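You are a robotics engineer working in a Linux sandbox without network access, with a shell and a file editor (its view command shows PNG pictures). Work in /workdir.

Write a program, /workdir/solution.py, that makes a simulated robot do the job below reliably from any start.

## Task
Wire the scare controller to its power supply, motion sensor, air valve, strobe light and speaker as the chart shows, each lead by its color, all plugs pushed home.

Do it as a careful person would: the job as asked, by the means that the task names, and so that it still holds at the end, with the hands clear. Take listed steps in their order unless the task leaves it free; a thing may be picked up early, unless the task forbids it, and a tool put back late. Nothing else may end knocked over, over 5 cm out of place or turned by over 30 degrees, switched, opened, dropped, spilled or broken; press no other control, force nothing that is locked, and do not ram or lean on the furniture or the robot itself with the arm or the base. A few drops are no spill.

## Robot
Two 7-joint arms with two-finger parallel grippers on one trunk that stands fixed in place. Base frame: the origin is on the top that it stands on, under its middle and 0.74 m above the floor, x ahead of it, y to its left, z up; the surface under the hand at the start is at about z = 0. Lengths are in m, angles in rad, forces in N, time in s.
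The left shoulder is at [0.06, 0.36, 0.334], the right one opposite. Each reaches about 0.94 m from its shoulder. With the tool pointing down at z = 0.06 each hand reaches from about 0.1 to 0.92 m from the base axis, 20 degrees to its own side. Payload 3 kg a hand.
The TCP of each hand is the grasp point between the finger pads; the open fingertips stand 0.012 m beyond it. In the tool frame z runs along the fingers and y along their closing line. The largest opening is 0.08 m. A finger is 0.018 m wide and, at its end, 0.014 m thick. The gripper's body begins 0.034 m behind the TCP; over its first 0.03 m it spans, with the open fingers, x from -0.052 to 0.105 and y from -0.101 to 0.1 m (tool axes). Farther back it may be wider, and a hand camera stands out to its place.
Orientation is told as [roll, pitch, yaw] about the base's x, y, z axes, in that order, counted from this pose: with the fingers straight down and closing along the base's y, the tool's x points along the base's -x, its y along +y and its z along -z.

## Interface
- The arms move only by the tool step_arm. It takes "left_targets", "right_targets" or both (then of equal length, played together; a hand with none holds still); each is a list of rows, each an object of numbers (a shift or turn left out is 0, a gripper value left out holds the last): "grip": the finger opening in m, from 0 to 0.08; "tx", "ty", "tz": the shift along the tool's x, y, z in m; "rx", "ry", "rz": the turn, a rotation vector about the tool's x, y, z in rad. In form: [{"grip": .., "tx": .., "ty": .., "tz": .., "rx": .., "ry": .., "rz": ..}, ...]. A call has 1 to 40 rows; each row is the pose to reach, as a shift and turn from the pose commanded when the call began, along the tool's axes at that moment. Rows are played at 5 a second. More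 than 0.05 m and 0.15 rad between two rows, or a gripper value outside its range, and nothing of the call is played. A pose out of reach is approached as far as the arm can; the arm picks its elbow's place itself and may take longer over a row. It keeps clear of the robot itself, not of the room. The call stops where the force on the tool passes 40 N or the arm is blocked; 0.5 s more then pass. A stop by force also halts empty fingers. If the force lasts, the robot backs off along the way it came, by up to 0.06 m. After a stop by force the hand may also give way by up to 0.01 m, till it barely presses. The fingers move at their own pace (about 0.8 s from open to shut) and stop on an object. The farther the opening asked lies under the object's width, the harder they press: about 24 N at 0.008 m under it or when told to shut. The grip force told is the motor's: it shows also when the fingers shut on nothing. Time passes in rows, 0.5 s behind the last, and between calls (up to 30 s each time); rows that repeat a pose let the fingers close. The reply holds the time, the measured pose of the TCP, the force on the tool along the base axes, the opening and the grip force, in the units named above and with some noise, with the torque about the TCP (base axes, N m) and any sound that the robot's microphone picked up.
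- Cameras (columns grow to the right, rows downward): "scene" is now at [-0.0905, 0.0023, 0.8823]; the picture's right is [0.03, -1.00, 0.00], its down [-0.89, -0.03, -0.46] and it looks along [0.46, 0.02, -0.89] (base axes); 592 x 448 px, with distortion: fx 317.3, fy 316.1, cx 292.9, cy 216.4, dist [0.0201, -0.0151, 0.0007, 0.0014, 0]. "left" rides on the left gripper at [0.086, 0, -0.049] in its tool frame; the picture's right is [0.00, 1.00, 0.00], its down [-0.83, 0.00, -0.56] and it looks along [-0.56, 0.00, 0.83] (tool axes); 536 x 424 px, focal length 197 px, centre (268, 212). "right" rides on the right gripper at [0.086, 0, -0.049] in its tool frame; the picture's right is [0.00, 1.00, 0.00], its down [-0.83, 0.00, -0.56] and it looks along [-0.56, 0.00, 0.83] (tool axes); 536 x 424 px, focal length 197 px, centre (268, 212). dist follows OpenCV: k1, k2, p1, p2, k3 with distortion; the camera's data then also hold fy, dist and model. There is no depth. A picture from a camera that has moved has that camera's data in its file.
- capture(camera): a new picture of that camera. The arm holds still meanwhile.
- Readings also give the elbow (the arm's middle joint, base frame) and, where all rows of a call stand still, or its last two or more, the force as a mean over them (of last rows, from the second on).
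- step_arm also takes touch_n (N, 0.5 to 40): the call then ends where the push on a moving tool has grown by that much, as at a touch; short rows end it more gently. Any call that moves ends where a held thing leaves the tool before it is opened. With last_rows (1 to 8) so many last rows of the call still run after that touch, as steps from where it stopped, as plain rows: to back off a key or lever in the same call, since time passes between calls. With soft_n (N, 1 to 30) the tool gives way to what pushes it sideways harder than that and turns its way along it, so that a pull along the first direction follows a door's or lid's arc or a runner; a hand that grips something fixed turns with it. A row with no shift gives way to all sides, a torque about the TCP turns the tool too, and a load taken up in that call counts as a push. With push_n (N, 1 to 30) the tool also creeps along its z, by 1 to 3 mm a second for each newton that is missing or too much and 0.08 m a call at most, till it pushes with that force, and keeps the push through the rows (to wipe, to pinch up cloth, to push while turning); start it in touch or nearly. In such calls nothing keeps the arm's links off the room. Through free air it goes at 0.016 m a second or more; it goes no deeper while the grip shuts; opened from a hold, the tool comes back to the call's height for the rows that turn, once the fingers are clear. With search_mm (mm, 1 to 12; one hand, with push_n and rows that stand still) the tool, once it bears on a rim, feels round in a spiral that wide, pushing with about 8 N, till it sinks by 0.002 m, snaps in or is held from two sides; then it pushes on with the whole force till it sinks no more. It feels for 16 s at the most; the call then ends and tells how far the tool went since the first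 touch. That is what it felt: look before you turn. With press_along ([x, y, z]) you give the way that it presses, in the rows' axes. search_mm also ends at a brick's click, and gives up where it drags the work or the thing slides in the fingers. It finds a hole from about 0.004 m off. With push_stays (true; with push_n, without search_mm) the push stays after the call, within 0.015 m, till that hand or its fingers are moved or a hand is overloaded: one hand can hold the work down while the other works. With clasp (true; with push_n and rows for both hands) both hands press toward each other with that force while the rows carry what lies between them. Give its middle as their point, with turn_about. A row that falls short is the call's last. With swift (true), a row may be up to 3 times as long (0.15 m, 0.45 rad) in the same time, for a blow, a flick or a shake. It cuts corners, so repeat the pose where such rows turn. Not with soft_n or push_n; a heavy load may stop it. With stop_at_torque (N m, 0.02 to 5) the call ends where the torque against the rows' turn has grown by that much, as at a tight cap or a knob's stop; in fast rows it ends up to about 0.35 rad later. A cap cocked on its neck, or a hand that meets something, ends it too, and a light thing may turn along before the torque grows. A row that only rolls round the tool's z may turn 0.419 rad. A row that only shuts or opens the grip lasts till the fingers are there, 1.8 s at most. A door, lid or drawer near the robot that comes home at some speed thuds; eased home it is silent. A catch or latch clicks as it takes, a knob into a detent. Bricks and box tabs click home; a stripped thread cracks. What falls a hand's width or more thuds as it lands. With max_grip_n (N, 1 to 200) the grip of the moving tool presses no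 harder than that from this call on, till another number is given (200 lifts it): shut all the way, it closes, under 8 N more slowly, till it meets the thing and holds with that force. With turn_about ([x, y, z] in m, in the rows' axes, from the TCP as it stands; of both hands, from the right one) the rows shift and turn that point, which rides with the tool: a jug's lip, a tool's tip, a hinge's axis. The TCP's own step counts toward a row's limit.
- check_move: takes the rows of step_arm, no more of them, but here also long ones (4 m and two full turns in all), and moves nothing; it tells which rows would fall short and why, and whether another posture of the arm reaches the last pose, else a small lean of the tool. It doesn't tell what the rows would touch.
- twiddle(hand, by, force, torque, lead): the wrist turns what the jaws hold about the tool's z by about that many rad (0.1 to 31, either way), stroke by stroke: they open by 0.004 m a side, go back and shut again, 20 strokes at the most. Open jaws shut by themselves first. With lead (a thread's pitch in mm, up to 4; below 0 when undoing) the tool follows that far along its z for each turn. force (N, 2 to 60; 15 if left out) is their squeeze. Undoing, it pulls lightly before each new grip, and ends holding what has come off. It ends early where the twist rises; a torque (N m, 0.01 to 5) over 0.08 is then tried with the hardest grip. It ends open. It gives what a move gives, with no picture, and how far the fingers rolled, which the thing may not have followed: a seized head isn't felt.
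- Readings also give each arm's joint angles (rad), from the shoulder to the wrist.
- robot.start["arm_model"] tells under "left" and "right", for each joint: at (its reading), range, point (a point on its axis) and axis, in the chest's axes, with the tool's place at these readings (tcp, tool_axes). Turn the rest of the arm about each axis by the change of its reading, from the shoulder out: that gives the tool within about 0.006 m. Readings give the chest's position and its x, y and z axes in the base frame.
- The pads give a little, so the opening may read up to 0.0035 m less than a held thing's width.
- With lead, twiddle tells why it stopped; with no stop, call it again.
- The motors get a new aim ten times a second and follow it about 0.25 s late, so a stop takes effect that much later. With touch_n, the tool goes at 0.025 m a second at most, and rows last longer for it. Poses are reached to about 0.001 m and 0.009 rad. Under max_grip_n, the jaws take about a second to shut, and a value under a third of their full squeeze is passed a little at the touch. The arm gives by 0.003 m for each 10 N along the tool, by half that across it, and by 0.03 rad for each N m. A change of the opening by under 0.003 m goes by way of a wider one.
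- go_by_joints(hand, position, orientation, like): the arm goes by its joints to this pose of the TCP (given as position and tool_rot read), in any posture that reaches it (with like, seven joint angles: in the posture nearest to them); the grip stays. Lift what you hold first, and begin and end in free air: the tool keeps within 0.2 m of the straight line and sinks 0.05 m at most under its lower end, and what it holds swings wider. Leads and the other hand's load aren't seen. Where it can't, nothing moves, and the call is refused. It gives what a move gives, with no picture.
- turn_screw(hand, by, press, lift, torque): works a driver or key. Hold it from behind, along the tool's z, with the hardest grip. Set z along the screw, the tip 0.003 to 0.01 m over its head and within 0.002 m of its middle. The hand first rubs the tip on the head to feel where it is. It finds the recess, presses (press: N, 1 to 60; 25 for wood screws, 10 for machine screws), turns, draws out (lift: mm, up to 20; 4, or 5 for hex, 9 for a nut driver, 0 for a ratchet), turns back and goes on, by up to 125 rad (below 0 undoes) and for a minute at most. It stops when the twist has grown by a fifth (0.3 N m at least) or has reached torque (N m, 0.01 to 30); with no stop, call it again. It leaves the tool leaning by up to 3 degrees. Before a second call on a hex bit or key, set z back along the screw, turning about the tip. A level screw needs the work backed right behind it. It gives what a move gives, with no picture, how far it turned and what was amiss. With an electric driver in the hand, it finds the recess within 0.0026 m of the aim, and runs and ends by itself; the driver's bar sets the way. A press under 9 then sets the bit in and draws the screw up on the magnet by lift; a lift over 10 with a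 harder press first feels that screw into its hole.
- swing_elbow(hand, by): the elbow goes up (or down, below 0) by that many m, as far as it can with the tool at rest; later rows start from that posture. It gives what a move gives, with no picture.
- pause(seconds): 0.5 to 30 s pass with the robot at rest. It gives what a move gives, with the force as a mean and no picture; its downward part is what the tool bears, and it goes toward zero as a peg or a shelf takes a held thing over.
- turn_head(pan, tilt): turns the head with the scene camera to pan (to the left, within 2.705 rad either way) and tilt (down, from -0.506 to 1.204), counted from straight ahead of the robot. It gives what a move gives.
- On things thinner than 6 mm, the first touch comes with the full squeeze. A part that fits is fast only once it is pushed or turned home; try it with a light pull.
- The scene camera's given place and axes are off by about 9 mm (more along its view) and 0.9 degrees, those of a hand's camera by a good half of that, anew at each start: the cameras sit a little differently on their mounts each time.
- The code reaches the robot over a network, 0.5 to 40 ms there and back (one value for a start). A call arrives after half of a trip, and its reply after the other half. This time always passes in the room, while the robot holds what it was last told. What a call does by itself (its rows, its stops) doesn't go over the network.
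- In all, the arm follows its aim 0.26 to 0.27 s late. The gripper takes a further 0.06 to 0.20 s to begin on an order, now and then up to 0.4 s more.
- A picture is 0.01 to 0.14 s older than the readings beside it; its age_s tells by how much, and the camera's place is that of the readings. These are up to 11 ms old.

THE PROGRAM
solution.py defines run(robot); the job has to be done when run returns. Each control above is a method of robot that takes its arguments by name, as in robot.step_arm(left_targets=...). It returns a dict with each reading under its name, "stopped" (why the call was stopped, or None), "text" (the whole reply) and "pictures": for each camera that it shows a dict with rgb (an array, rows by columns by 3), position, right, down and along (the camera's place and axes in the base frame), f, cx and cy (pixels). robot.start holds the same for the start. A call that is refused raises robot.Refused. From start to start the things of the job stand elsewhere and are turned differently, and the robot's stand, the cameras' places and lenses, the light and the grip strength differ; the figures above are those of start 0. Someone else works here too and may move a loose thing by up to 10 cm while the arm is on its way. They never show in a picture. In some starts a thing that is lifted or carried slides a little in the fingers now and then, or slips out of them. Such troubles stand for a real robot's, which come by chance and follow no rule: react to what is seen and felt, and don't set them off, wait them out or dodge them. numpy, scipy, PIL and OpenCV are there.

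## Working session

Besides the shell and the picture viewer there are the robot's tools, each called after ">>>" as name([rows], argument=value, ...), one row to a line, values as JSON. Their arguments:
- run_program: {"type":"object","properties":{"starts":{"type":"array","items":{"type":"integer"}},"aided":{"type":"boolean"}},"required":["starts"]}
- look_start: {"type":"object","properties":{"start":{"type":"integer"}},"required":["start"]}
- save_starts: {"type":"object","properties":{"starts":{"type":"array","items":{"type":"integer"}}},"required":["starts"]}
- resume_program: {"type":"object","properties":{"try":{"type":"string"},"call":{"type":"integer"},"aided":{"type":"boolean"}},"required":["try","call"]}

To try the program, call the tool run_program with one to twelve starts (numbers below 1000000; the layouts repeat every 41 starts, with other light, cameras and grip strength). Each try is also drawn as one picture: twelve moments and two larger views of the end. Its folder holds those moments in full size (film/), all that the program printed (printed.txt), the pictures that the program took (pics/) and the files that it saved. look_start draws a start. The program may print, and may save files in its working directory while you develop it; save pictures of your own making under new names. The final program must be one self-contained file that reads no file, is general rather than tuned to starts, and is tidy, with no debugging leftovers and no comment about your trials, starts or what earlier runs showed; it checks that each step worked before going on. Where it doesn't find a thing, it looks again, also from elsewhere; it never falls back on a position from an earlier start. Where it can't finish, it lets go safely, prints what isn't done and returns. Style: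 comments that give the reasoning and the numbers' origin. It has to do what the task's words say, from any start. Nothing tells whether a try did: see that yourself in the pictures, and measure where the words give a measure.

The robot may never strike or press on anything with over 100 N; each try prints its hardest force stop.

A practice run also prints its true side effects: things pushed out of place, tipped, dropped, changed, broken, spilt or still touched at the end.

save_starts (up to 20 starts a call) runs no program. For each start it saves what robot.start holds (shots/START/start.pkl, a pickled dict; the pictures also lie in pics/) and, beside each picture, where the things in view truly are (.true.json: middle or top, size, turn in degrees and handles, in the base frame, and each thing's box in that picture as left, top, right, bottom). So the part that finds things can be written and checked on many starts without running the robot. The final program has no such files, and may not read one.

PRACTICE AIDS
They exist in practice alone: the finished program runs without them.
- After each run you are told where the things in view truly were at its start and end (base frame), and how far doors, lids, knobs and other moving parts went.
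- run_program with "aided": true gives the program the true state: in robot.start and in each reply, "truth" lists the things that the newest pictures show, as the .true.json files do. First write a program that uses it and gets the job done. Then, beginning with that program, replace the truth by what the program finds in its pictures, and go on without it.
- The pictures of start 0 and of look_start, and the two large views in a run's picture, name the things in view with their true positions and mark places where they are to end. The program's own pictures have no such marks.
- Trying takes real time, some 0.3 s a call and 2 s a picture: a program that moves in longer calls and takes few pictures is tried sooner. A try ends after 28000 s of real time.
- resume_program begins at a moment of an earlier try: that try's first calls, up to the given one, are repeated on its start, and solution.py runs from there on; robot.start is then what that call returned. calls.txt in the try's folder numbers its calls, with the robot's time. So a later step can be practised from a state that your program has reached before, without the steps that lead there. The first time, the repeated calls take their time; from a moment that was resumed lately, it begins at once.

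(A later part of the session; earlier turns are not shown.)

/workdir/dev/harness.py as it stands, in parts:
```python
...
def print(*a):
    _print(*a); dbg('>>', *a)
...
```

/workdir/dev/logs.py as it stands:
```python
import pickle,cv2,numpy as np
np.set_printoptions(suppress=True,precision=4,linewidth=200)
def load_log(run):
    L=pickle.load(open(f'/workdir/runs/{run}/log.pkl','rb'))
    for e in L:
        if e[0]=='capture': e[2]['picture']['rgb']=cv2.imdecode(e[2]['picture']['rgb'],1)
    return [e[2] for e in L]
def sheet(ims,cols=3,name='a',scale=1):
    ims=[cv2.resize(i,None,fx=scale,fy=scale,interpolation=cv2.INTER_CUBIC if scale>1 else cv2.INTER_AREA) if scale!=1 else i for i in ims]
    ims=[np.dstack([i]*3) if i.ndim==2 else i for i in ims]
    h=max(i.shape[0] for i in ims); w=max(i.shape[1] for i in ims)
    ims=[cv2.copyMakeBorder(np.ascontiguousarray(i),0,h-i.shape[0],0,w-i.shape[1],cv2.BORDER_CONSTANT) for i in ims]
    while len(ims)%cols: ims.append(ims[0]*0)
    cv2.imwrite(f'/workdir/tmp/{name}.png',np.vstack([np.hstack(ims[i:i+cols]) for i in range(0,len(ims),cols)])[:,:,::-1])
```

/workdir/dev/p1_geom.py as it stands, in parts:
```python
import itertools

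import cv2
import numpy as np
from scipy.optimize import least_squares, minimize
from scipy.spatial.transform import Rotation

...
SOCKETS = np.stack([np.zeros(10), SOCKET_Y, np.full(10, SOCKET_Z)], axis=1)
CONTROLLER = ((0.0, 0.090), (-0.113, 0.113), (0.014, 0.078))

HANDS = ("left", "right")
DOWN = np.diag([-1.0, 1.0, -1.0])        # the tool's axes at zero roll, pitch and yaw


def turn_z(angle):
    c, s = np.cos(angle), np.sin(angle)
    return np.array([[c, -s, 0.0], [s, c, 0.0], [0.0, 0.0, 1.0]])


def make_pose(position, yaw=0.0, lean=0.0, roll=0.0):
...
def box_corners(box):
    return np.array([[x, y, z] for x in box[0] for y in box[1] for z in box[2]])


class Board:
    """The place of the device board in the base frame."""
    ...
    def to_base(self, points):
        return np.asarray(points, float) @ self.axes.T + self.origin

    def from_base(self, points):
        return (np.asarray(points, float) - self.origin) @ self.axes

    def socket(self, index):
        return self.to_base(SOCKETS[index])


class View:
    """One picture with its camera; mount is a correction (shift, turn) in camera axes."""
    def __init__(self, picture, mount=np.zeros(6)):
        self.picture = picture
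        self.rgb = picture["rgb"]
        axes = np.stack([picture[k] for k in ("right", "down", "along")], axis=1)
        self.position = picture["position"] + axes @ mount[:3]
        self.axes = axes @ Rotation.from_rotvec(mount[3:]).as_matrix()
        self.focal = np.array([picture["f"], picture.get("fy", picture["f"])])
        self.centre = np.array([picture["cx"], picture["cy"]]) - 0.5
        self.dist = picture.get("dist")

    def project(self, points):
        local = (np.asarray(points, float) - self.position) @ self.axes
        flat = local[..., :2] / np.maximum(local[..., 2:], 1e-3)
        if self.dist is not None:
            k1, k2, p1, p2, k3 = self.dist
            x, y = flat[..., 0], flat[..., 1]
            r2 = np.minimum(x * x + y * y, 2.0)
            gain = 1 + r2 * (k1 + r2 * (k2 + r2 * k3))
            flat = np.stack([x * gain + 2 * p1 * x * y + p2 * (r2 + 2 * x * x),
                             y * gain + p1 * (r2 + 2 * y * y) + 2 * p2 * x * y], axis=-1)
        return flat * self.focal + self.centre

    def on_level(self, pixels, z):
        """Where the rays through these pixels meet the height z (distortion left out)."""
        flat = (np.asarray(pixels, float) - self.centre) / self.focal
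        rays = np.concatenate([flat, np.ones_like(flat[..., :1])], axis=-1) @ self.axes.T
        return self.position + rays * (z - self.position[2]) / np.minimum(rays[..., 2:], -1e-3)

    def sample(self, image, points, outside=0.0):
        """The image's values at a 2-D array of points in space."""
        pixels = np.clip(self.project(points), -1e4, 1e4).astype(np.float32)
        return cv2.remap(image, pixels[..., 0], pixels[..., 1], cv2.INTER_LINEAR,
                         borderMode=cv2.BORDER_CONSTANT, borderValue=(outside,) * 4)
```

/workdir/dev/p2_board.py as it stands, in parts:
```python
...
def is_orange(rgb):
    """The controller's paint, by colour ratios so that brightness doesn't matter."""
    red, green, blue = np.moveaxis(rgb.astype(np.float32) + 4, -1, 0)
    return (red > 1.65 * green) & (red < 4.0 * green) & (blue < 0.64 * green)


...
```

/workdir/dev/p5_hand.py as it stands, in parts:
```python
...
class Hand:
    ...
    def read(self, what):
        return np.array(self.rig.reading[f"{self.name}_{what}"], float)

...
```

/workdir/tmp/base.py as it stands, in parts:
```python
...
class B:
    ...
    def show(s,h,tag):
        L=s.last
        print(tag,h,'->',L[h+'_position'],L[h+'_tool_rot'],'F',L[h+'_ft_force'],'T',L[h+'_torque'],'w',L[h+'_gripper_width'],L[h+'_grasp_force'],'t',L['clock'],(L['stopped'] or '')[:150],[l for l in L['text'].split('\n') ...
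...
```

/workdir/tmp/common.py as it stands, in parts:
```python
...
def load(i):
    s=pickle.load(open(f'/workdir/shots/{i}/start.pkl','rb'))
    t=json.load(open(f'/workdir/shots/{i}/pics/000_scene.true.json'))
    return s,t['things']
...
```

View /workdir/tmp/a.png

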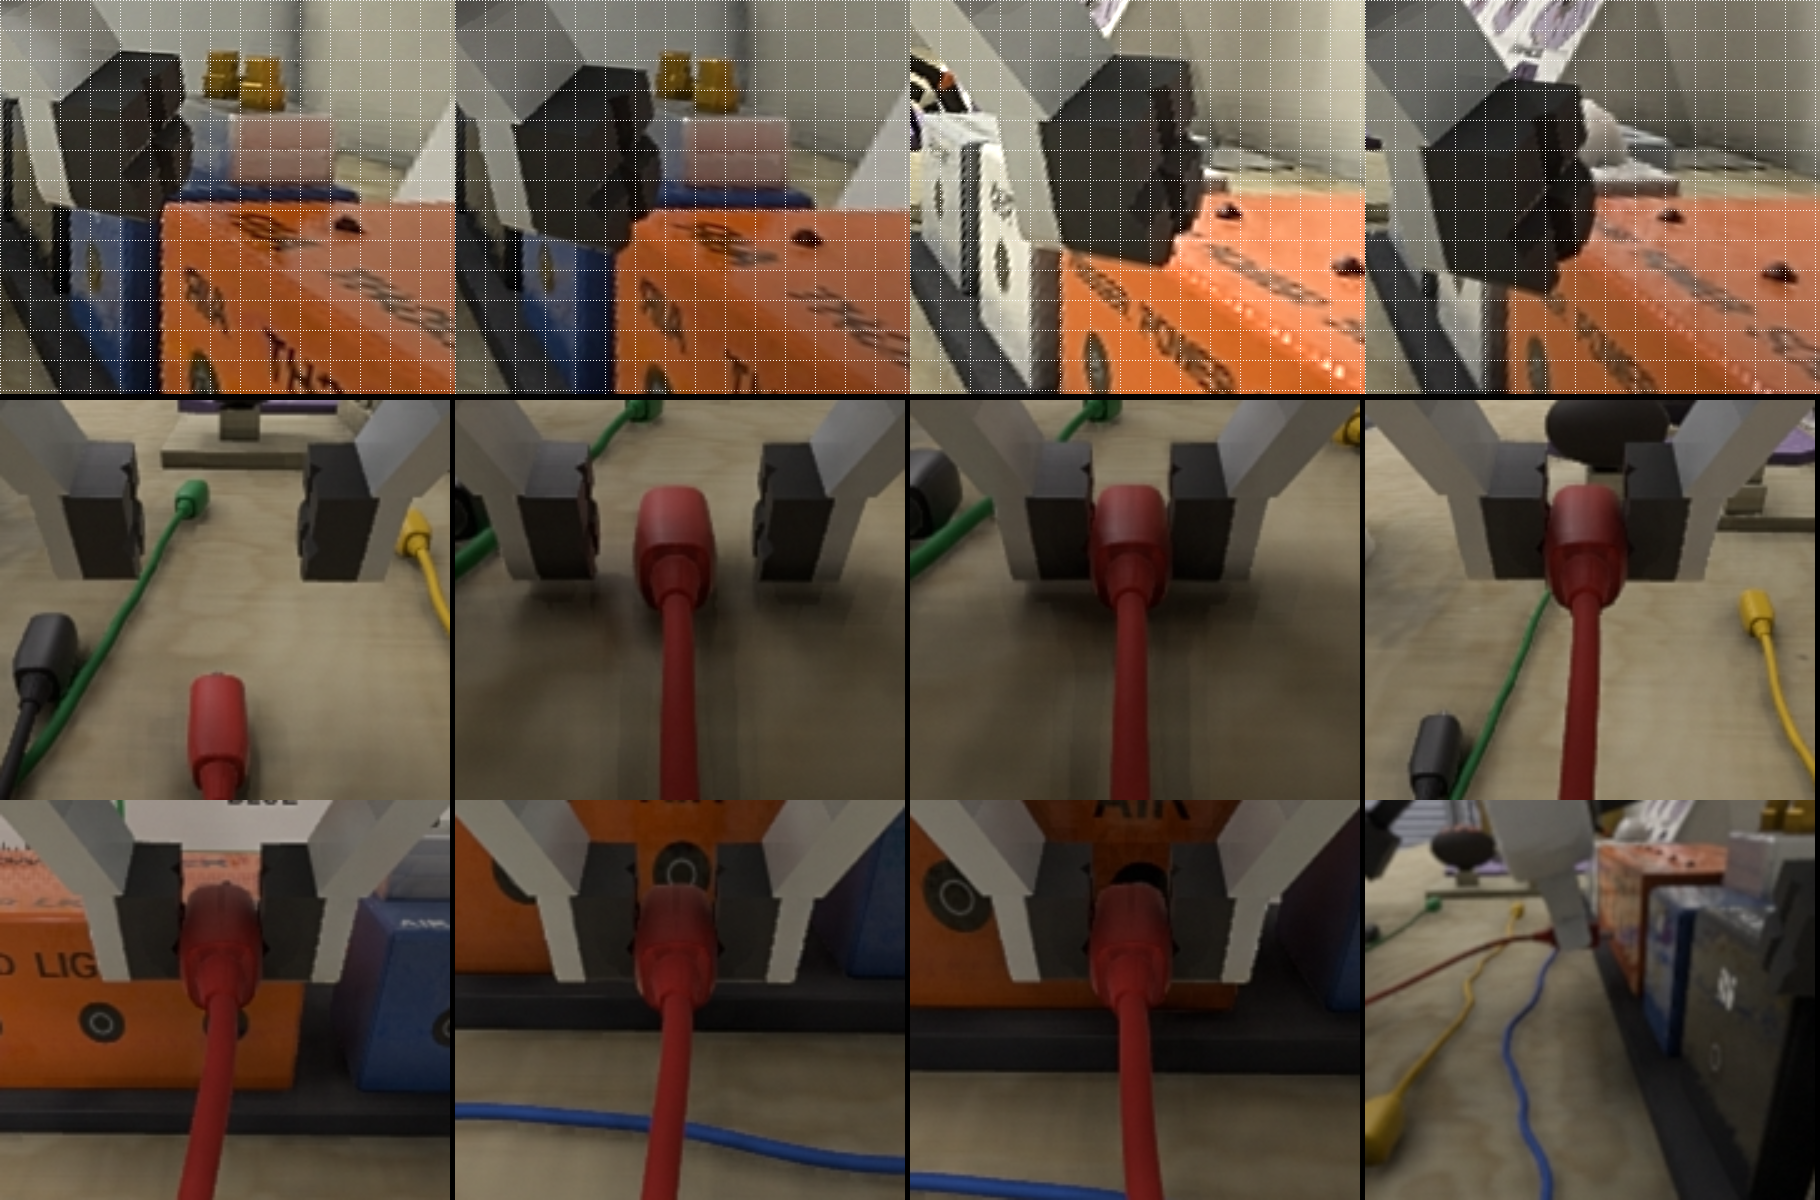

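```bash
cd /workdir/dev; cat > p3_leads.py <<'E'


# ---------------------------------------------------------------- seeing the leads
# Hues are (log red/green, log blue/green), which light and shade leave alone.
HUES = {"yellow": (0.21, -1.30), "red": (1.03, -0.11), "green": (-0.66, -0.52),
        "blue": (-0.39, 0.56), "black": (0.02, 0.0)}
BENCH_HUE = np.array([0.10, -0.26], np.float32)


def hues(rgb):
    red, green, blue = np.log(np.moveaxis(rgb.astype(np.float32) + 4, -1, 0))
    return np.stack([red - green, blue - green], axis=-1)


def ramp(values, low, high):
    return np.clip((values - low) / (high - low), 0, 1)


def colour_shares(rgb):
    """For each lead colour, a picture of how much each pixel belongs to it (0 to 1)."""
    hue = hues(cv2.GaussianBlur(rgb.astype(np.float32), (0, 0), 0.6))
    bench = np.linalg.norm(hue - BENCH_HUE, axis=2) < 0.12
    bench_hue = np.median(hue[bench], axis=0) if bench.sum() > 5000 else BENCH_HUE
    hue -= bench_hue
    strength = np.linalg.norm(hue, axis=2) + 1e-6
    shares = {}
    for colour, pure in HUES.items():
        pure = np.float32(pure) - bench_hue
        along = hue @ pure / np.linalg.norm(pure)
        if colour == "black":
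            # Shadows are as dark but keep the bench's hue; stains are as grey but lighter.
            grey = rgb.astype(np.float32).mean(axis=2)
            lit = cv2.blur(grey * bench, (91, 91)) + 0.02 * np.percentile(grey, 70)
            lit /= cv2.blur(bench.astype(np.float32), (91, 91)) + 0.02
            shares[colour] = (ramp(along, 0.05, 0.17) * ramp(grey / lit, 0.85, 0.62)
                              * ramp(np.linalg.norm(hue - pure, axis=2), 0.32, 0.22))
        else:
            shares[colour] = (ramp(along / np.linalg.norm(pure), 0.2, 0.65)
                              * ramp(along / strength, 0.80, 0.90))
    return shares


def read_chart(view, board):
    """{colour: (left socket, right socket)} as the chart shows it, or None.

    The chart draws the devices side by side as they stand on the board, the controller in
    orange, with a plug of the lead's colour under every socket.
    """
    rgb = view.rgb
    mask = is_orange(rgb).astype(np.uint8)
    real = view.project(board.to_base(box_corners(CONTROLLER)))
    cv2.fillConvexPoly(mask, cv2.convexHull(np.int32(real)), 0)
    mask = cv2.morphologyEx(mask, cv2.MORPH_CLOSE, np.ones((7, 7)))
    mask = cv2.morphologyEx(mask, cv2.MORPH_OPEN, np.ones((15, 15)))
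    outlines = cv2.findContours(mask, cv2.RETR_EXTERNAL, cv2.CHAIN_APPROX_SIMPLE)[0]
    if not outlines:
        return None
    # The hand's camera hangs upside down: the box's lower edge has the lowest row numbers,
    # and its left end the higher column.
    corners = cv2.boxPoints(cv2.minAreaRect(max(outlines, key=cv2.contourArea)))
    corners = corners[np.argsort(corners[:, 1])]
    right, left = corners[:2][np.argsort(corners[:2, 0])]
    down = corners[:2].mean(axis=0) - corners[2:].mean(axis=0)
    steps = np.arange(-1.3, 2.7, 0.004)                      # in widths of the orange box
    for below in (0.14, 0.2, 0.28, 0.36):                    # in its heights
        line = (left + below * down + steps[:, None] * (right - left)).astype(np.float32)
        strip = cv2.remap(rgb, line[None, :, 0], line[None, :, 1], cv2.INTER_LINEAR,
                          borderMode=cv2.BORDER_REPLICATE)[0].astype(np.float32)
        ink = strip.min(axis=1) < 0.6 * np.median(strip.min(axis=1))
        runs = [run for run, in ndimage.find_objects(ndimage.label(ink)[0])
                if 3 < run.stop - run.start < 40]
        seen = [hues(np.median(strip[run], axis=0)) for run in runs]
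        colours = [min(HUES, key=lambda c: np.linalg.norm(hue - HUES[c])) for hue in seen]
        on_controller = [i for i, run in enumerate(runs) if 0 < steps[run].mean() < 1]
        if sorted(colours) == sorted(2 * list(HUES)) and on_controller == [2, 3, 4, 5, 6]:
            return {c: tuple(i for i in range(10) if colours[i] == c) for c in HUES}
    return None


def prism(rings, squareness):
    """Points round the plug's axis; rings are (place along the axis, half width)."""
    angle = np.linspace(0, 2 * np.pi, 16, endpoint=False)
    reach = (np.abs(np.cos(angle)) ** squareness + np.abs(np.sin(angle)) ** squareness)
    unit = np.stack([np.cos(angle), np.sin(angle)], axis=1) / reach[:, None] ** (1 / squareness)
    return np.array([[x, *(half * point)] for x, half in rings for point in unit])


# A plug's own frame: origin in the middle of its body, x toward the pin.
PLUG_HALF_LENGTH, PLUG_HALF_WIDTH = 0.015, 0.007
PLUG_BODY = prism([(0.015, 0.0065), (0.012, 0.007), (-0.007, 0.007), (-0.015, 0.0058)], 3.5)
PLUG_SLEEVE = prism([(-0.015, 0.0033), (-0.028, 0.0024)], 2.0)


class Plug:
    def __init__(self, colour, centre, axes):
        self.colour, self.centre, self.axes = colour, np.asarray(centre, float), axes
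        self.match = 0.0                 # how well its outline fits the pictures, up to 1
        self.covered = 0.0               # the share of its body that other leads hide

    @property
    def yaw(self):
        return np.arctan2(self.axes[1, 0], self.axes[0, 0])

    def place(self, points):
        return self.centre + np.asarray(points, float) @ self.axes.T

    def changed(self, change):
        """Shifted and turned by these six numbers, in its own frame."""
        turn = Rotation.from_rotvec(change[3:]).as_matrix()
        return Plug(self.colour, self.place(change[:3]), self.axes @ turn)


def depth_inside(corners, pixels):
    """How many pixels each of these lies inside the corners' convex outline."""
    outline = corners[cv2.convexHull(corners.astype(np.float32), returnPoints=False)[:, 0]]
    edges = np.roll(outline, -1, axis=0) - outline
    inward = edges[:, ::-1] * [-1, 1] / (np.linalg.norm(edges, axis=1, keepdims=True) + 1e-9)
    return (pixels @ inward.T - (outline * inward).sum(axis=1)).min(axis=1)


def plug_depth(view, plug, pixels):
    return np.maximum(*(depth_inside(view.project(plug.place(part)), pixels)
                        for part in (PLUG_BODY, PLUG_SLEEVE)))


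def pixels_round(view, plug, reach):
    """The pixels within reach of the plug, with their shares of its own and of other colours."""
    corners = view.project(plug.place(np.vstack([PLUG_BODY, PLUG_SLEEVE])))
    low = np.maximum(corners.min(axis=0) - reach, 0).astype(int)
    high = np.minimum(corners.max(axis=0) + reach + 1, view.rgb.shape[1::-1]).astype(int)
    pixels = np.mgrid[low[0]:max(high[0], low[0]), low[1]:max(high[1], low[1])].reshape(2, -1).T
    pixels = pixels[plug_depth(view, plug, pixels) > -reach]
    at = pixels[:, 1], pixels[:, 0]
    others = [share[at] for colour, share in view.shares.items() if colour != plug.colour]
    return pixels, view.shares[plug.colour][at], np.max(others, axis=0)


def fit_plug(views, guess, spread):
    """The plug near the guess whose outline fits its colour in the views best.

    spread tells how far each of the six numbers of Plug.changed is expected to be off.
    """
    spread = np.asarray(spread)
    free = spread > 0
    change = np.zeros(6)

    def misses(values, patches, blur):
        change[free] = values * spread[free]
        plug = guess.changed(change)
        parts = [weight * (0.5 + 0.5 * np.tanh(plug_depth(view, plug, pixels) / blur) - own)
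                 for view, pixels, own, weight in patches]
        return np.concatenate(parts + [0.6 * values])

    values = np.zeros(free.sum())
    for reach, blur in ((12, 3.0), (4, 1.0)):                # first coarsely, then at the edge
        patches = []
        for view in views:
            pixels, own, other = pixels_round(view, guess.changed(change), reach)
            weight = 1 - ramp(other - own, 0.2, 0.6)         # other leads may hide it
            patches.append((view, pixels, own, weight * view.trusted(pixels, guess.colour)))
        values = least_squares(misses, values, args=(patches, blur), ftol=1e-3, max_nfev=15).x
        change[free] = values * spread[free]
    plug = guess.changed(change)
    matches = []
    for view in views:
        pixels, own, other = pixels_round(view, plug, 3)
        inside = plug_depth(view, plug, pixels) > 0
        weight = view.trusted(pixels, plug.colour) * (other - own < 0.4)
        matches.append((weight * own * inside).sum() / ((weight * np.maximum(own, inside)).sum() + 9))
        core = depth_inside(view.project(plug.place(PLUG_BODY)), pixels) > 1.5
        plug.covered = max(plug.covered, (core & (other - own > 0.5)).sum() / (core.sum() + 1))
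    plug.match = min(matches)
    return plug
E
cat > t6.py <<'E'
from logs import *
from scipy import ndimage
exec(open('p1_geom.py').read()+open('p2_board.py').read()+open('p3_leads.py').read())
A=pickle.load(open('../tmp/cal.pkl','rb'))
ims=[]
PAL=dict(yellow=(255,255,0),red=(255,0,0),green=(0,255,0),blue=(60,60,255),black=(255,255,255))
def paint(sh): return np.clip(sum(s[...,None]*np.array(PAL[c]) for c,s in sh.items()),0,255).astype(np.uint8)
for (b,M,S),run in zip(A,('009_start3','009_start16','009_start20','009_start24')):
    L=load_log(run); b=Board(*b)
    for i in (2,12): print(read_chart(View(L[i]['picture'],M[L[i]['camera']]),b))
    for i in (10,20,7): ims.append(paint(colour_shares(L[i]['picture']['rgb'])))
sheet(ims,3)
E
python3 t6.py
```

```text
{'yellow': (1, 2), 'red': (6, 7), 'green': (4, 9), 'blue': (5, 8), 'black': (0, 3)}
{'yellow': (1, 2), 'red': (6, 7), 'green': (4, 9), 'blue': (5, 8), 'black': (0, 3)}
{'yellow': (1, 2), 'red': (6, 7), 'green': (4, 9), 'blue': (5, 8), 'black': (0, 3)}
{'yellow': (1, 2), 'red': (6, 7), 'green': (4, 9), 'blue': (5, 8), 'black': (0, 3)}
{'yellow': (1, 2), 'red': (6, 7), 'green': (4, 9), 'blue': (5, 8), 'black': (0, 3)}
{'yellow': (1, 2), 'red': (6, 7), 'green': (4, 9), 'blue': (5, 8), 'black': (0, 3)}
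{'yellow': (1, 2), 'red': (6, 7), 'green': (4, 9), 'blue': (5, 8), 'black': (0, 3)}
{'yellow': (1, 2), 'red': (6, 7), 'green': (4, 9), 'blue': (5, 8), 'black': (0, 3)}
```

View /workdir/tmp/a.png

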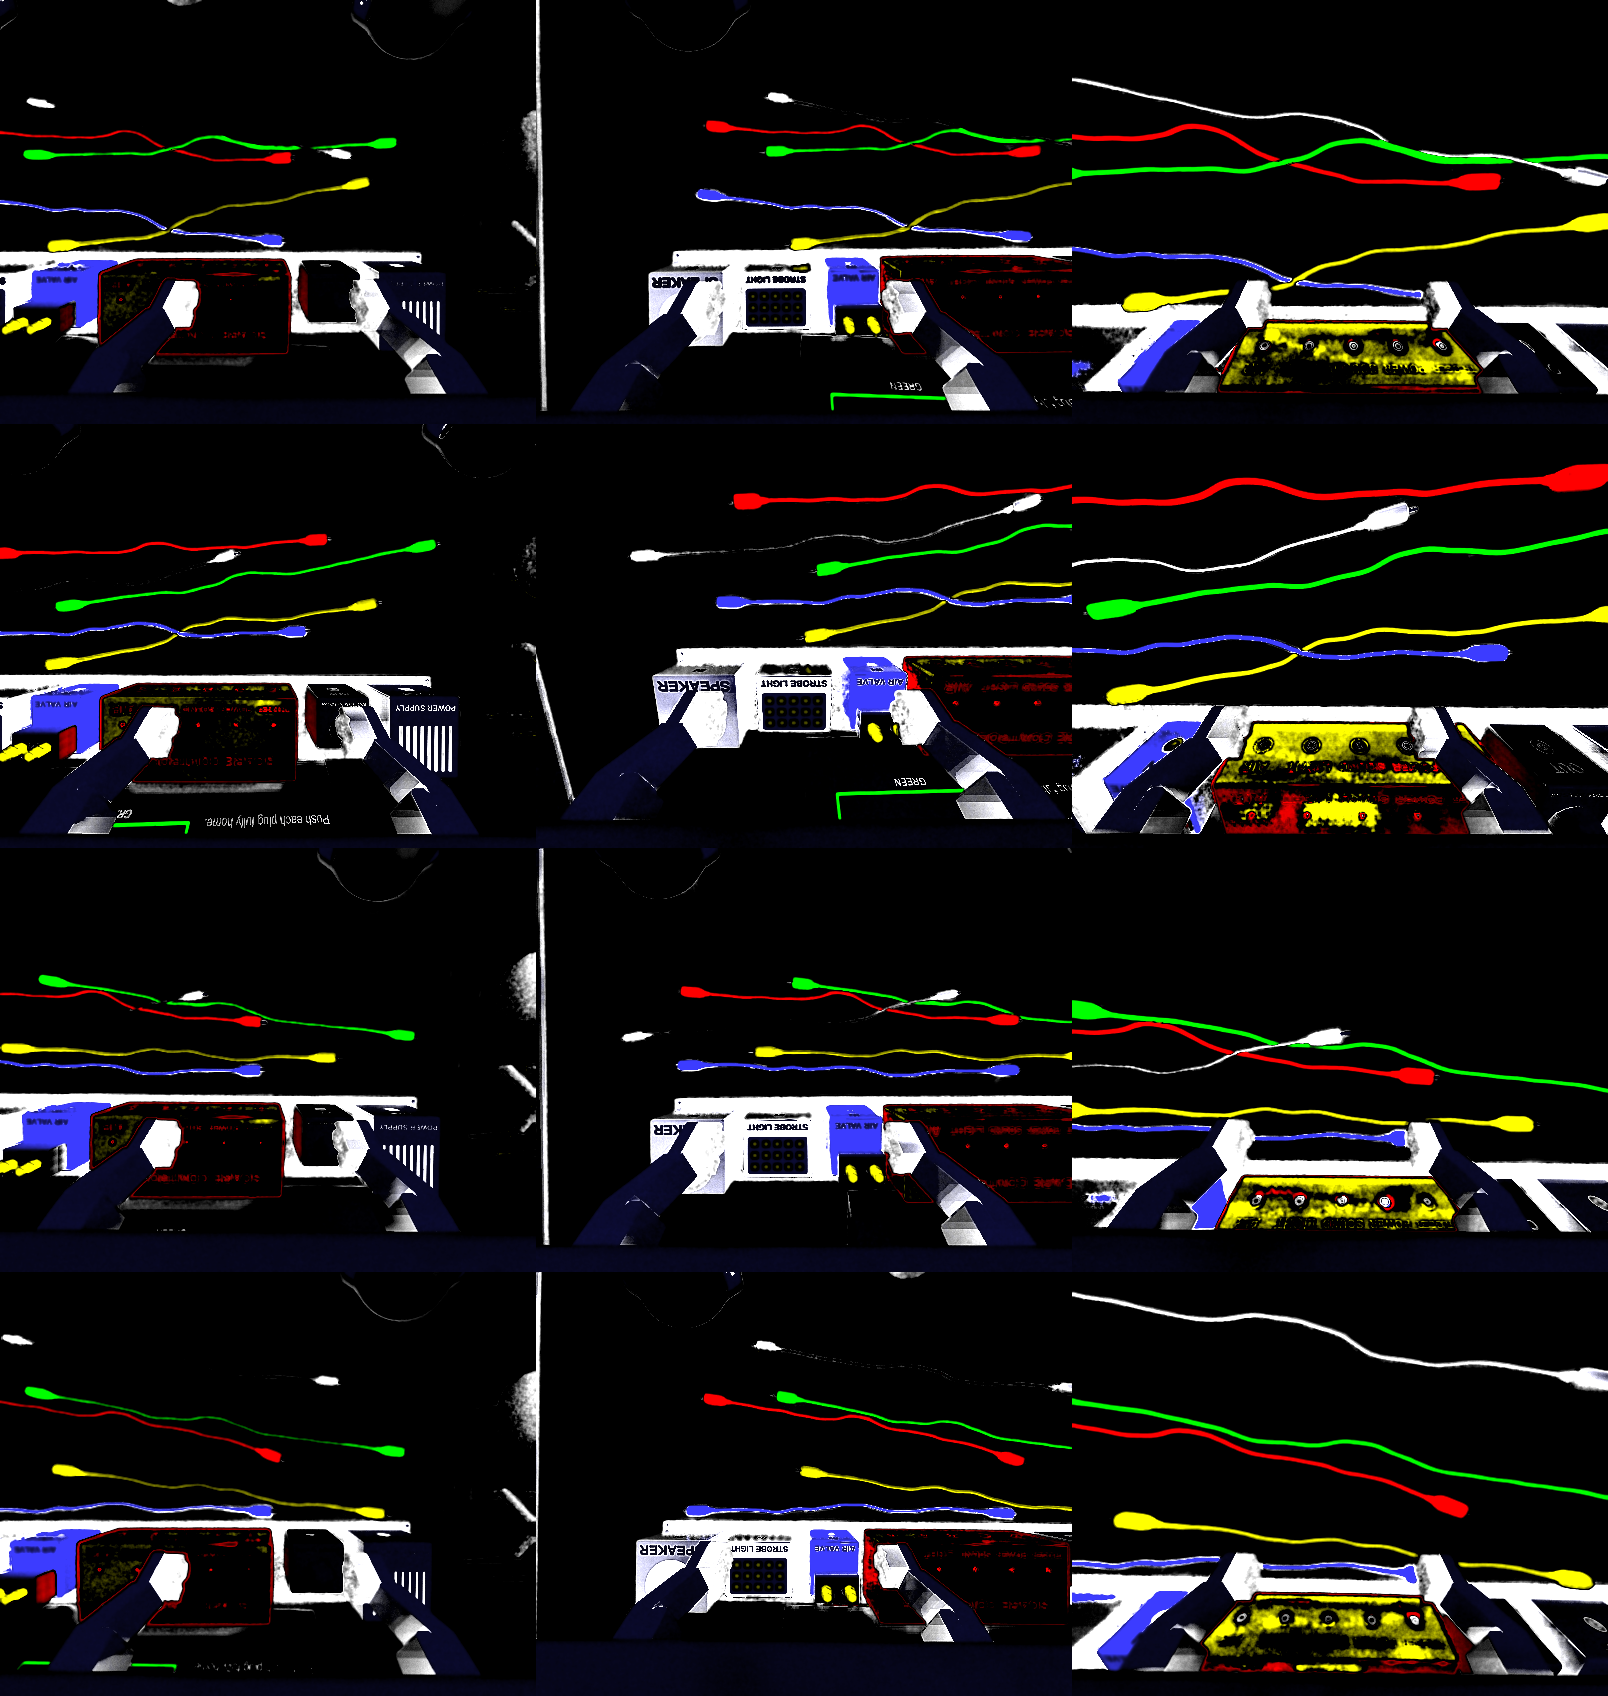

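```bash
cd /workdir/dev; python3 - <<'E'
s=open('p3_leads.py').read()
a=s.index('    shares = {}\n'); b=s.index('def read_chart')
s=s[:a]+'''    shares = {}
    for colour, pure in HUES.items():
        pure = np.float32(pure) - bench_hue
        along = hue @ pure / np.linalg.norm(pure)
        if colour != "black":
            shares[colour] = (ramp(along / np.linalg.norm(pure), 0.2, 0.65)
                              * ramp(along / strength, 0.91, 0.96))
            continue
        # Black is dark and grey: shadows keep the bench's hue, and stains are lighter.  A
        # far black cable is too thin to show its hue, so any thin dark line counts as well.
        grey = rgb.astype(np.float32).mean(axis=2) + 1
        lit = cv2.blur(grey * bench, (91, 91)) + 0.02 * np.percentile(grey, 70)
        lit /= cv2.blur(bench.astype(np.float32), (91, 91)) + 0.02
        patch = ramp(along, 0.04, 0.15) * ramp(grey / lit, 0.85, 0.62)
        line = ramp(grey / cv2.morphologyEx(grey, cv2.MORPH_CLOSE, np.ones((7, 7))), 0.85, 0.65)
        coloured = cv2.dilate(ramp(np.linalg.norm(hue - pure / 2, axis=2), 0.28, 0.40),
                              np.ones((5, 5)))
        shares[colour] = np.maximum(patch, line) * (1 - coloured)
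    return shares


'''+s[b:]
open('p3_leads.py','w').write(s)
s=open('p1_geom.py').read()
s=s.replace('''        self.dist = picture.get("dist")
''','''        self.dist = picture.get("dist")
        self.dark = np.zeros(self.rgb.shape[:2], np.uint8)   # where black can't be told

    @functools.cached_property
    def shares(self):
        shares = colour_shares(self.rgb)
        shares["black"] *= 1 - self.dark
        return shares

    def mark_dark(self, corners):
        """Note a dark convex thing, against which a black lead doesn't show."""
        pairs = np.array(list(itertools.combinations(corners, 2)))
        points = np.linspace(pairs[:, 0], pairs[:, 1], 30).reshape(-1, 3)
        points = points[(points - self.position) @ self.axes[:, 2] > 0.02]
        if len(points):
            cv2.fillConvexPoly(self.dark, cv2.convexHull(np.int32(self.project(points).round())), 1)

    def trusted(self, pixels, colour):
        return 1.0 - (colour == "black") * self.dark[pixels[:, 1], pixels[:, 0]]
''').replace("import itertools\n","import functools\nimport itertools\n").replace("from scipy.optimize","from scipy import ndimage, sparse\nfrom scipy.optimize").replace("from scipy.spatial","from scipy.sparse.csgraph import dijkstra\nfrom scipy.spatial")
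s=s.replace('''CONTROLLER = ((0.0, 0.090), (-0.113, 0.113), (0.014, 0.078))
''','''CONTROLLER = ((0.0, 0.090), (-0.113, 0.113), (0.014, 0.078))
PLATE = ((-0.013, 0.110), (-0.416, 0.333), (0.0, 0.014))
DEVICES = ((0.0, 0.100), (-0.410, 0.320), (0.0, 0.078))
FIXTURES = [PLATE, DEVICES,
            ((0.010, 0.050), (0.150, 0.190), (0.0, 0.098)),          # the sensor's dome
            ((0.028, 0.070), (-0.192, -0.148), (0.0, 0.112)),        # the valve's fittings
            ((-0.228, 0.100), (0.381, 0.700), (0.0, 0.020)),         # the stand of other parts
            ((-0.228, 0.100), (0.395, 0.700), (0.0, 0.100)),         # and what is on it
            ((-0.600, 0.400), (-0.900, -0.600), (0.0, 2.0))]         # the wall on the right
CABLE_LENGTH = {"yellow": 0.43, "red": 0.43, "green": 0.50, "blue": 0.43, "black": 0.43}
''')
open('p1_geom.py','w').write(s)
E
cat > p4_bench.py <<'E'


# ---------------------------------------------------------------- the bench from above
CELL = 0.002
GRID = np.stack(np.meshgrid(np.arange(-0.42, -0.012, CELL), np.arange(-0.60, 0.46, CELL),
                            [0.006], indexing="ij"), axis=-1)[:, :, 0]
LYING = (0.004, 0.004, 0.001, 0.0, 0.03, 0.3)    # spread of a lying plug about a first guess


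class Bench:
    """What the overhead views show: a map for each colour, and the loose plugs."""

    def __init__(self, views, board):
        self.views, self.board = views, board
        points = board.to_base(GRID)
        # Each cell is taken from the view that looks at it most steeply.
        slant = np.array([np.linalg.norm(points - view.position, axis=2)
                          + 9 * (view.sample(1.0 - np.float32(view.dark), points) < 1)
                          for view in views])
        self.seen = slant.min(axis=0) < 9
        self.seen &= ~((GRID[..., 1] > 0.372) & (GRID[..., 0] > -0.235))     # the stand
        self.seen &= np.linalg.norm(points[..., :2], axis=2) > 0.09          # the mast
        for side in (1, -1):
            self.seen &= np.linalg.norm(points[..., :2] - shoulder(side)[:2], axis=2) > 0.085
        self.maps = {colour: self.seen * np.choose(slant.argmin(axis=0), [
            view.sample(view.shares[colour], points) for view in views]) for colour in HUES}
        self.plugs = {colour: self.find_plugs(colour) for colour in HUES}

    def cell(self, points):
        index = np.round((self.board.from_base(points) - GRID[0, 0]) / CELL).astype(int)
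        return tuple(np.clip(index[..., k], 0, GRID.shape[k] - 1) for k in (0, 1))

    def find_plugs(self, colour):
        """The two best plug-shaped patches of this colour, left one first."""
        own = self.maps[colour].astype(np.float32)
        others = np.max([m for c, m in self.maps.items() if c != colour], axis=0)
        filled = np.maximum(own, 0.5 * others).astype(np.float32)    # a lead may lie over it
        x, y = np.mgrid[-9:10, -9:10] * CELL
        angles = np.arange(0, np.pi, np.pi / 12)
        scores = []
        for angle in angles:
            along, across = (x * np.cos(a) + y * np.sin(a) for a in (angle, angle + np.pi / 2))
            body = np.float32((abs(along) < 0.0125) & (abs(across) < 0.0055))
            scores.append(np.minimum(cv2.filter2D(filled, -1, body / body.sum()),
                                     cv2.filter2D(own, -1, 1.3 * body / body.sum())))
        score = np.max(scores, axis=0)
        plugs = []
        for _ in range(5):
            at = np.unravel_index(score.argmax(), score.shape)
            if score[at] < 0.6:
                break
            centre = self.board.to_base([*GRID[at][:2], PLUG_HALF_WIDTH])
            yaw = self.board.yaw + angles[np.argmax([s[at] for s in scores])]
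            view = min(self.views, key=lambda v: np.linalg.norm(v.position - centre))
            # The sleeve and the cable behind it tell the plug's rear from its front.
            both = [fit_plug([view], Plug(colour, centre, turn_z(yaw + turn)), LYING)
                    for turn in (0, np.pi)]
            plug = max(both, key=lambda p: p.match + 0.3 * self.tail(p))
            if plug.match > 0.6:
                plugs.append(plug)
            score[np.linalg.norm(GRID[..., :2] - GRID[at][:2], axis=2) < 0.02] = 0
        plugs = sorted(plugs, key=lambda p: -p.match)[:2]
        return sorted(plugs, key=lambda p: -p.centre[1])

    def tail(self, plug):
        """How much cable shows straight behind the plug, up to 1."""
        fan = np.stack(np.meshgrid(np.arange(-0.020, -0.040, -0.002),
                                   np.arange(-0.004, 0.005, 0.002), [0.0], indexing="ij"), axis=-1)
        return self.maps[plug.colour][self.cell(plug.place(fan[:, :, 0]))].max(axis=1).mean()

    def cables(self, points, ignore=None):
        """How much of any lead, except the colour to ignore, lies at each of these points."""
        at = self.cell(points)
        return np.max([m[at] for colour, m in self.maps.items() if colour != ignore], axis=0)

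    def trace(self, colour, start, end=None):
        """The cable's course from start to end; without an end, as far as it shows."""
        own = self.maps[colour]
        others = np.max([m for c, m in self.maps.items() if c != colour], axis=0)
        # The cheapest way follows the colour, ducks under other leads and avoids bare bench.
        cost = np.minimum(1 + 24 * ramp(own, 0.5, 0.1), 6 + 19 * ramp(others, 0.5, 0.1))
        cost[~self.seen] = 8
        index = np.arange(cost.size).reshape(cost.shape)
        pairs = [(index[:-1], index[1:], 1.0), (index[:, :-1], index[:, 1:], 1.0),
                 (index[:-1, :-1], index[1:, 1:], 1.41), (index[:-1, 1:], index[1:, :-1], 1.41)]
        first, second = (np.concatenate([pair[k].ravel() for pair in pairs]) for k in (0, 1))
        length = np.concatenate([np.full(pair[0].size, pair[2]) for pair in pairs])
        graph = sparse.csr_matrix((length * (cost.flat[first] + cost.flat[second]) / 2,
                                   (first, second)), shape=(cost.size, cost.size))
        effort, before = dijkstra(graph, False, index[self.cell(start)], return_predecessors=True)
        if end is None:
            node = np.argmax(effort * (own.ravel() > 0.4) * (effort < 0.9 / CELL))
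        else:
            node = index[self.cell(end)]
        course = []
        while node >= 0:
            course.append(GRID.reshape(-1, 3)[node])
            node = before[node]
        return self.board.to_base(ndimage.uniform_filter1d(course[::-1], 5, axis=0, mode="nearest"))
E
cat >> p1_geom.py <<'E'


def shoulder(side):
    return np.array([0.06, 0.36 * side, 0.334])
E
cat > t6.py <<'E'
from logs import *
import time
exec(''.join(open(f).read() for f in ('p1_geom.py','p2_board.py','p3_leads.py','p4_bench.py')))
A=pickle.load(open('../tmp/cal.pkl','rb'))
ims=[]
PAL=dict(yellow=(255,255,0),red=(255,0,0),green=(0,255,0),blue=(60,60,255),black=(255,255,255))
def paint(sh): return np.clip(sum(s[...,None]*np.array(PAL[c]) for c,s in sh.items()),0,255).astype(np.uint8)
for (b,M,S),run in zip(A,('009_start3','009_start16','009_start20','009_start24')):
    L=load_log(run); b=Board(*b)
    T=[t for t in L[0]['truth'] if t['name'].endswith('plug')]
    for ii in ((10,11),(20,21)):
        vs=[View(L[i]['picture'],M[L[i]['camera']]) for i in ii]
        for v in vs:
            for box in (PLATE,DEVICES): v.mark_dark(b.to_base(box_corners(box)))
        t0=time.time(); B=Bench(vs,b); t1=time.time()
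        im=np.ascontiguousarray(paint(B.maps)+np.uint8(30)*(~B.seen)[...,None])
        out=[]
        for c,ps in B.plugs.items():
            for p in ps:
                t=min(T,key=lambda t:np.linalg.norm(p.centre-t['centre']))
                out.append('%s %s %+.0f m%.2f c%.2f'%(c[:3],((p.centre-t['centre'])*1000).round(1)[:2],np.degrees(p.yaw),p.match,p.covered))
            tr=B.trace(c,ps[0].place([-0.02,0,0]),ps[1].place([-0.02,0,0]) if ii[0]==10 else None)
            r,cc=B.cell(tr); im[r+4,cc]=(255,0,255)
        print(run,round(t1-t0,1),round(time.time()-t1,1),'; '.join(out))
        ims.append(im[::-1,::-1])
sheet(ims,2,scale=1.5)
E
python3 t6.py
```

```text
009_start3 1.7 0.2 yel [ 0.  -3.4] +102 m0.79 c0.00; yel [ 0.2 -4.1] +102 m0.78 c0.00; red [-0.4  0.3] -95 m0.82 c0.00; red [-0.7 -0.2] -95 m0.83 c0.00; gre [-0.5 -3.1] +93 m0.85 c0.00; gre [-0.2 -3.8] +93 m0.84 c0.00; blu [-0.1  0.8] -98 m0.80 c0.00; blu [-0.2  0.1] -98 m0.81 c0.00; bla [ 0.6 -0.1] -100 m0.83 c0.00; bla [ 0.4 -0.3] -100 m0.83 c0.00
009_start3 1.7 0.2 yel [ 0.2 -2.8] +101 m0.81 c0.00; yel [ 0.3 -3.3] +101 m0.80 c0.00; red [0.4 1.5] -95 m0.83 c0.00; red [0.2 1.1] -95 m0.84 c0.00; gre [-0.4 -2.3] +93 m0.84 c0.00; gre [-0.1 -3. ] +93 m0.84 c0.00; blu [0.4 1.8] -98 m0.81 c0.00; blu [0.3 1.3] -98 m0.81 c0.00; bla [-0.7  0.2] +79 m0.84 c0.00; bla [1.  0.3] -100 m0.84 c0.00
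009_start16 1.7 0.2 yel [ 1.6 -4.4] +101 m0.79 c0.00; yel [ 1.7 -5. ] +101 m0.79 c0.00; red [ 0.6 -0.7] +93 m0.85 c0.00; red [1.3 0.6] -88 m0.84 c0.00; gre [ 1.  -3.7] +99 m0.84 c0.00; gre [ 1.5 -4.7] +99 m0.85 c0.00; blu [0.6 1.1] -90 m0.81 c0.00; blu [0.6 0.7] -90 m0.81 c0.00; bla [ 0.9 -1.1] +106 m0.79 c0.00; bla [ 1.  -1.7] +106 m0.79 c0.00
009_start16 1.9 0.2 yel [ 1.4 -3.4] +101 m0.80 c0.00; yel [-1.2  3.3] -80 m0.80 c0.00; red [0.9 1.9] -88 m0.87 c0.00; red [0.8 1.7] -88 m0.87 c0.00; gre [-0.8  3.7] -81 m0.86 c0.00; gre [-0.7  3.5] -81 m0.86 c0.00; blu [-0.5  2.4] -90 m0.80 c0.00; blu [-0.4  1.9] -90 m0.81 c0.00; bla [-0.8  1.3] -87 m0.84 c0.00; bla [-1.   0.3] -87 m0.84 c0.00
009_start20 1.7 0.2 yel [ 1.4 -3.6] +90 m0.78 c0.00; yel [1.3 4.2] -91 m0.78 c0.00; red [1.2 2.5] -96 m0.84 c0.00; red [0.9 1.7] -96 m0.85 c0.00; gre [ 0.6 -3.3] +83 m0.84 c0.00; gre [ 0.6 -4.1] +83 m0.84 c0.00; blu [0.9 1.6] -90 m0.81 c0.00; blu [0.9 0.7] -90 m0.81 c0.00; bla [0.6 1.9] -84 m0.79 c0.00; bla [0.5 0.7] -84 m0.79 c0.00
009_start20 1.7 0.2 yel [ 1.1 -2.9] +90 m0.79 c0.00; yel [ 1.1 -3.3] +90 m0.79 c0.00; red [1.4 3.6] -96 m0.85 c0.00; red [1.1 2.9] -96 m0.85 c0.00; gre [ 0.1 -2.1] +82 m0.86 c0.00; gre [ 0.2 -2.9] +82 m0.85 c0.00; blu [0.9 3.7] -90 m0.79 c0.00; blu [0.9 2.8] -90 m0.81 c0.00; bla [0.9 3.3] -83 m0.82 c0.00; bla [0.8 2.1] -83 m0.81 c0.00
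009_start24 1.6 0.2 yel [-0.4 -4.5] +83 m0.80 c0.00; yel [-0.6 -5.4] +83 m0.79 c0.00; red [-0.2  0.7] -98 m0.83 c0.00; red [-0.5  0.2] -98 m0.83 c0.00; gre [-0.7 -3.6] +82 m0.83 c0.00; gre [-0.6 -4.4] +82 m0.83 c0.00; blu [-1.1 -1.3] +86 m0.80 c0.00; blu [-1.2 -1.4] +86 m0.80 c0.00; bla [-0.5  0.5] -99 m0.82 c0.00; bla [-0.8  0.3] -99 m0.82 c0.00
009_start24 1.8 0.2 yel [ 0.5 -4.1] +82 m0.78 c0.00; yel [ 0.3 -5. ] +82 m0.77 c0.00; red [0.8 1.3] -98 m0.84 c0.00; red [0.4 0.8] -98 m0.84 c0.00; gre [ 0.2 -3.1] +82 m0.84 c0.00; gre [ 0.2 -3.8] +82 m0.83 c0.00; blu [-0.2 -0.6] +86 m0.81 c0.00; blu [-0.3  2.1] -89 m0.80 c0.00; bla [ 0.3 -0.5] +84 m0.78 c0.00; bla [ 0.5 -0.9] +84 m0.79 c0.00
```

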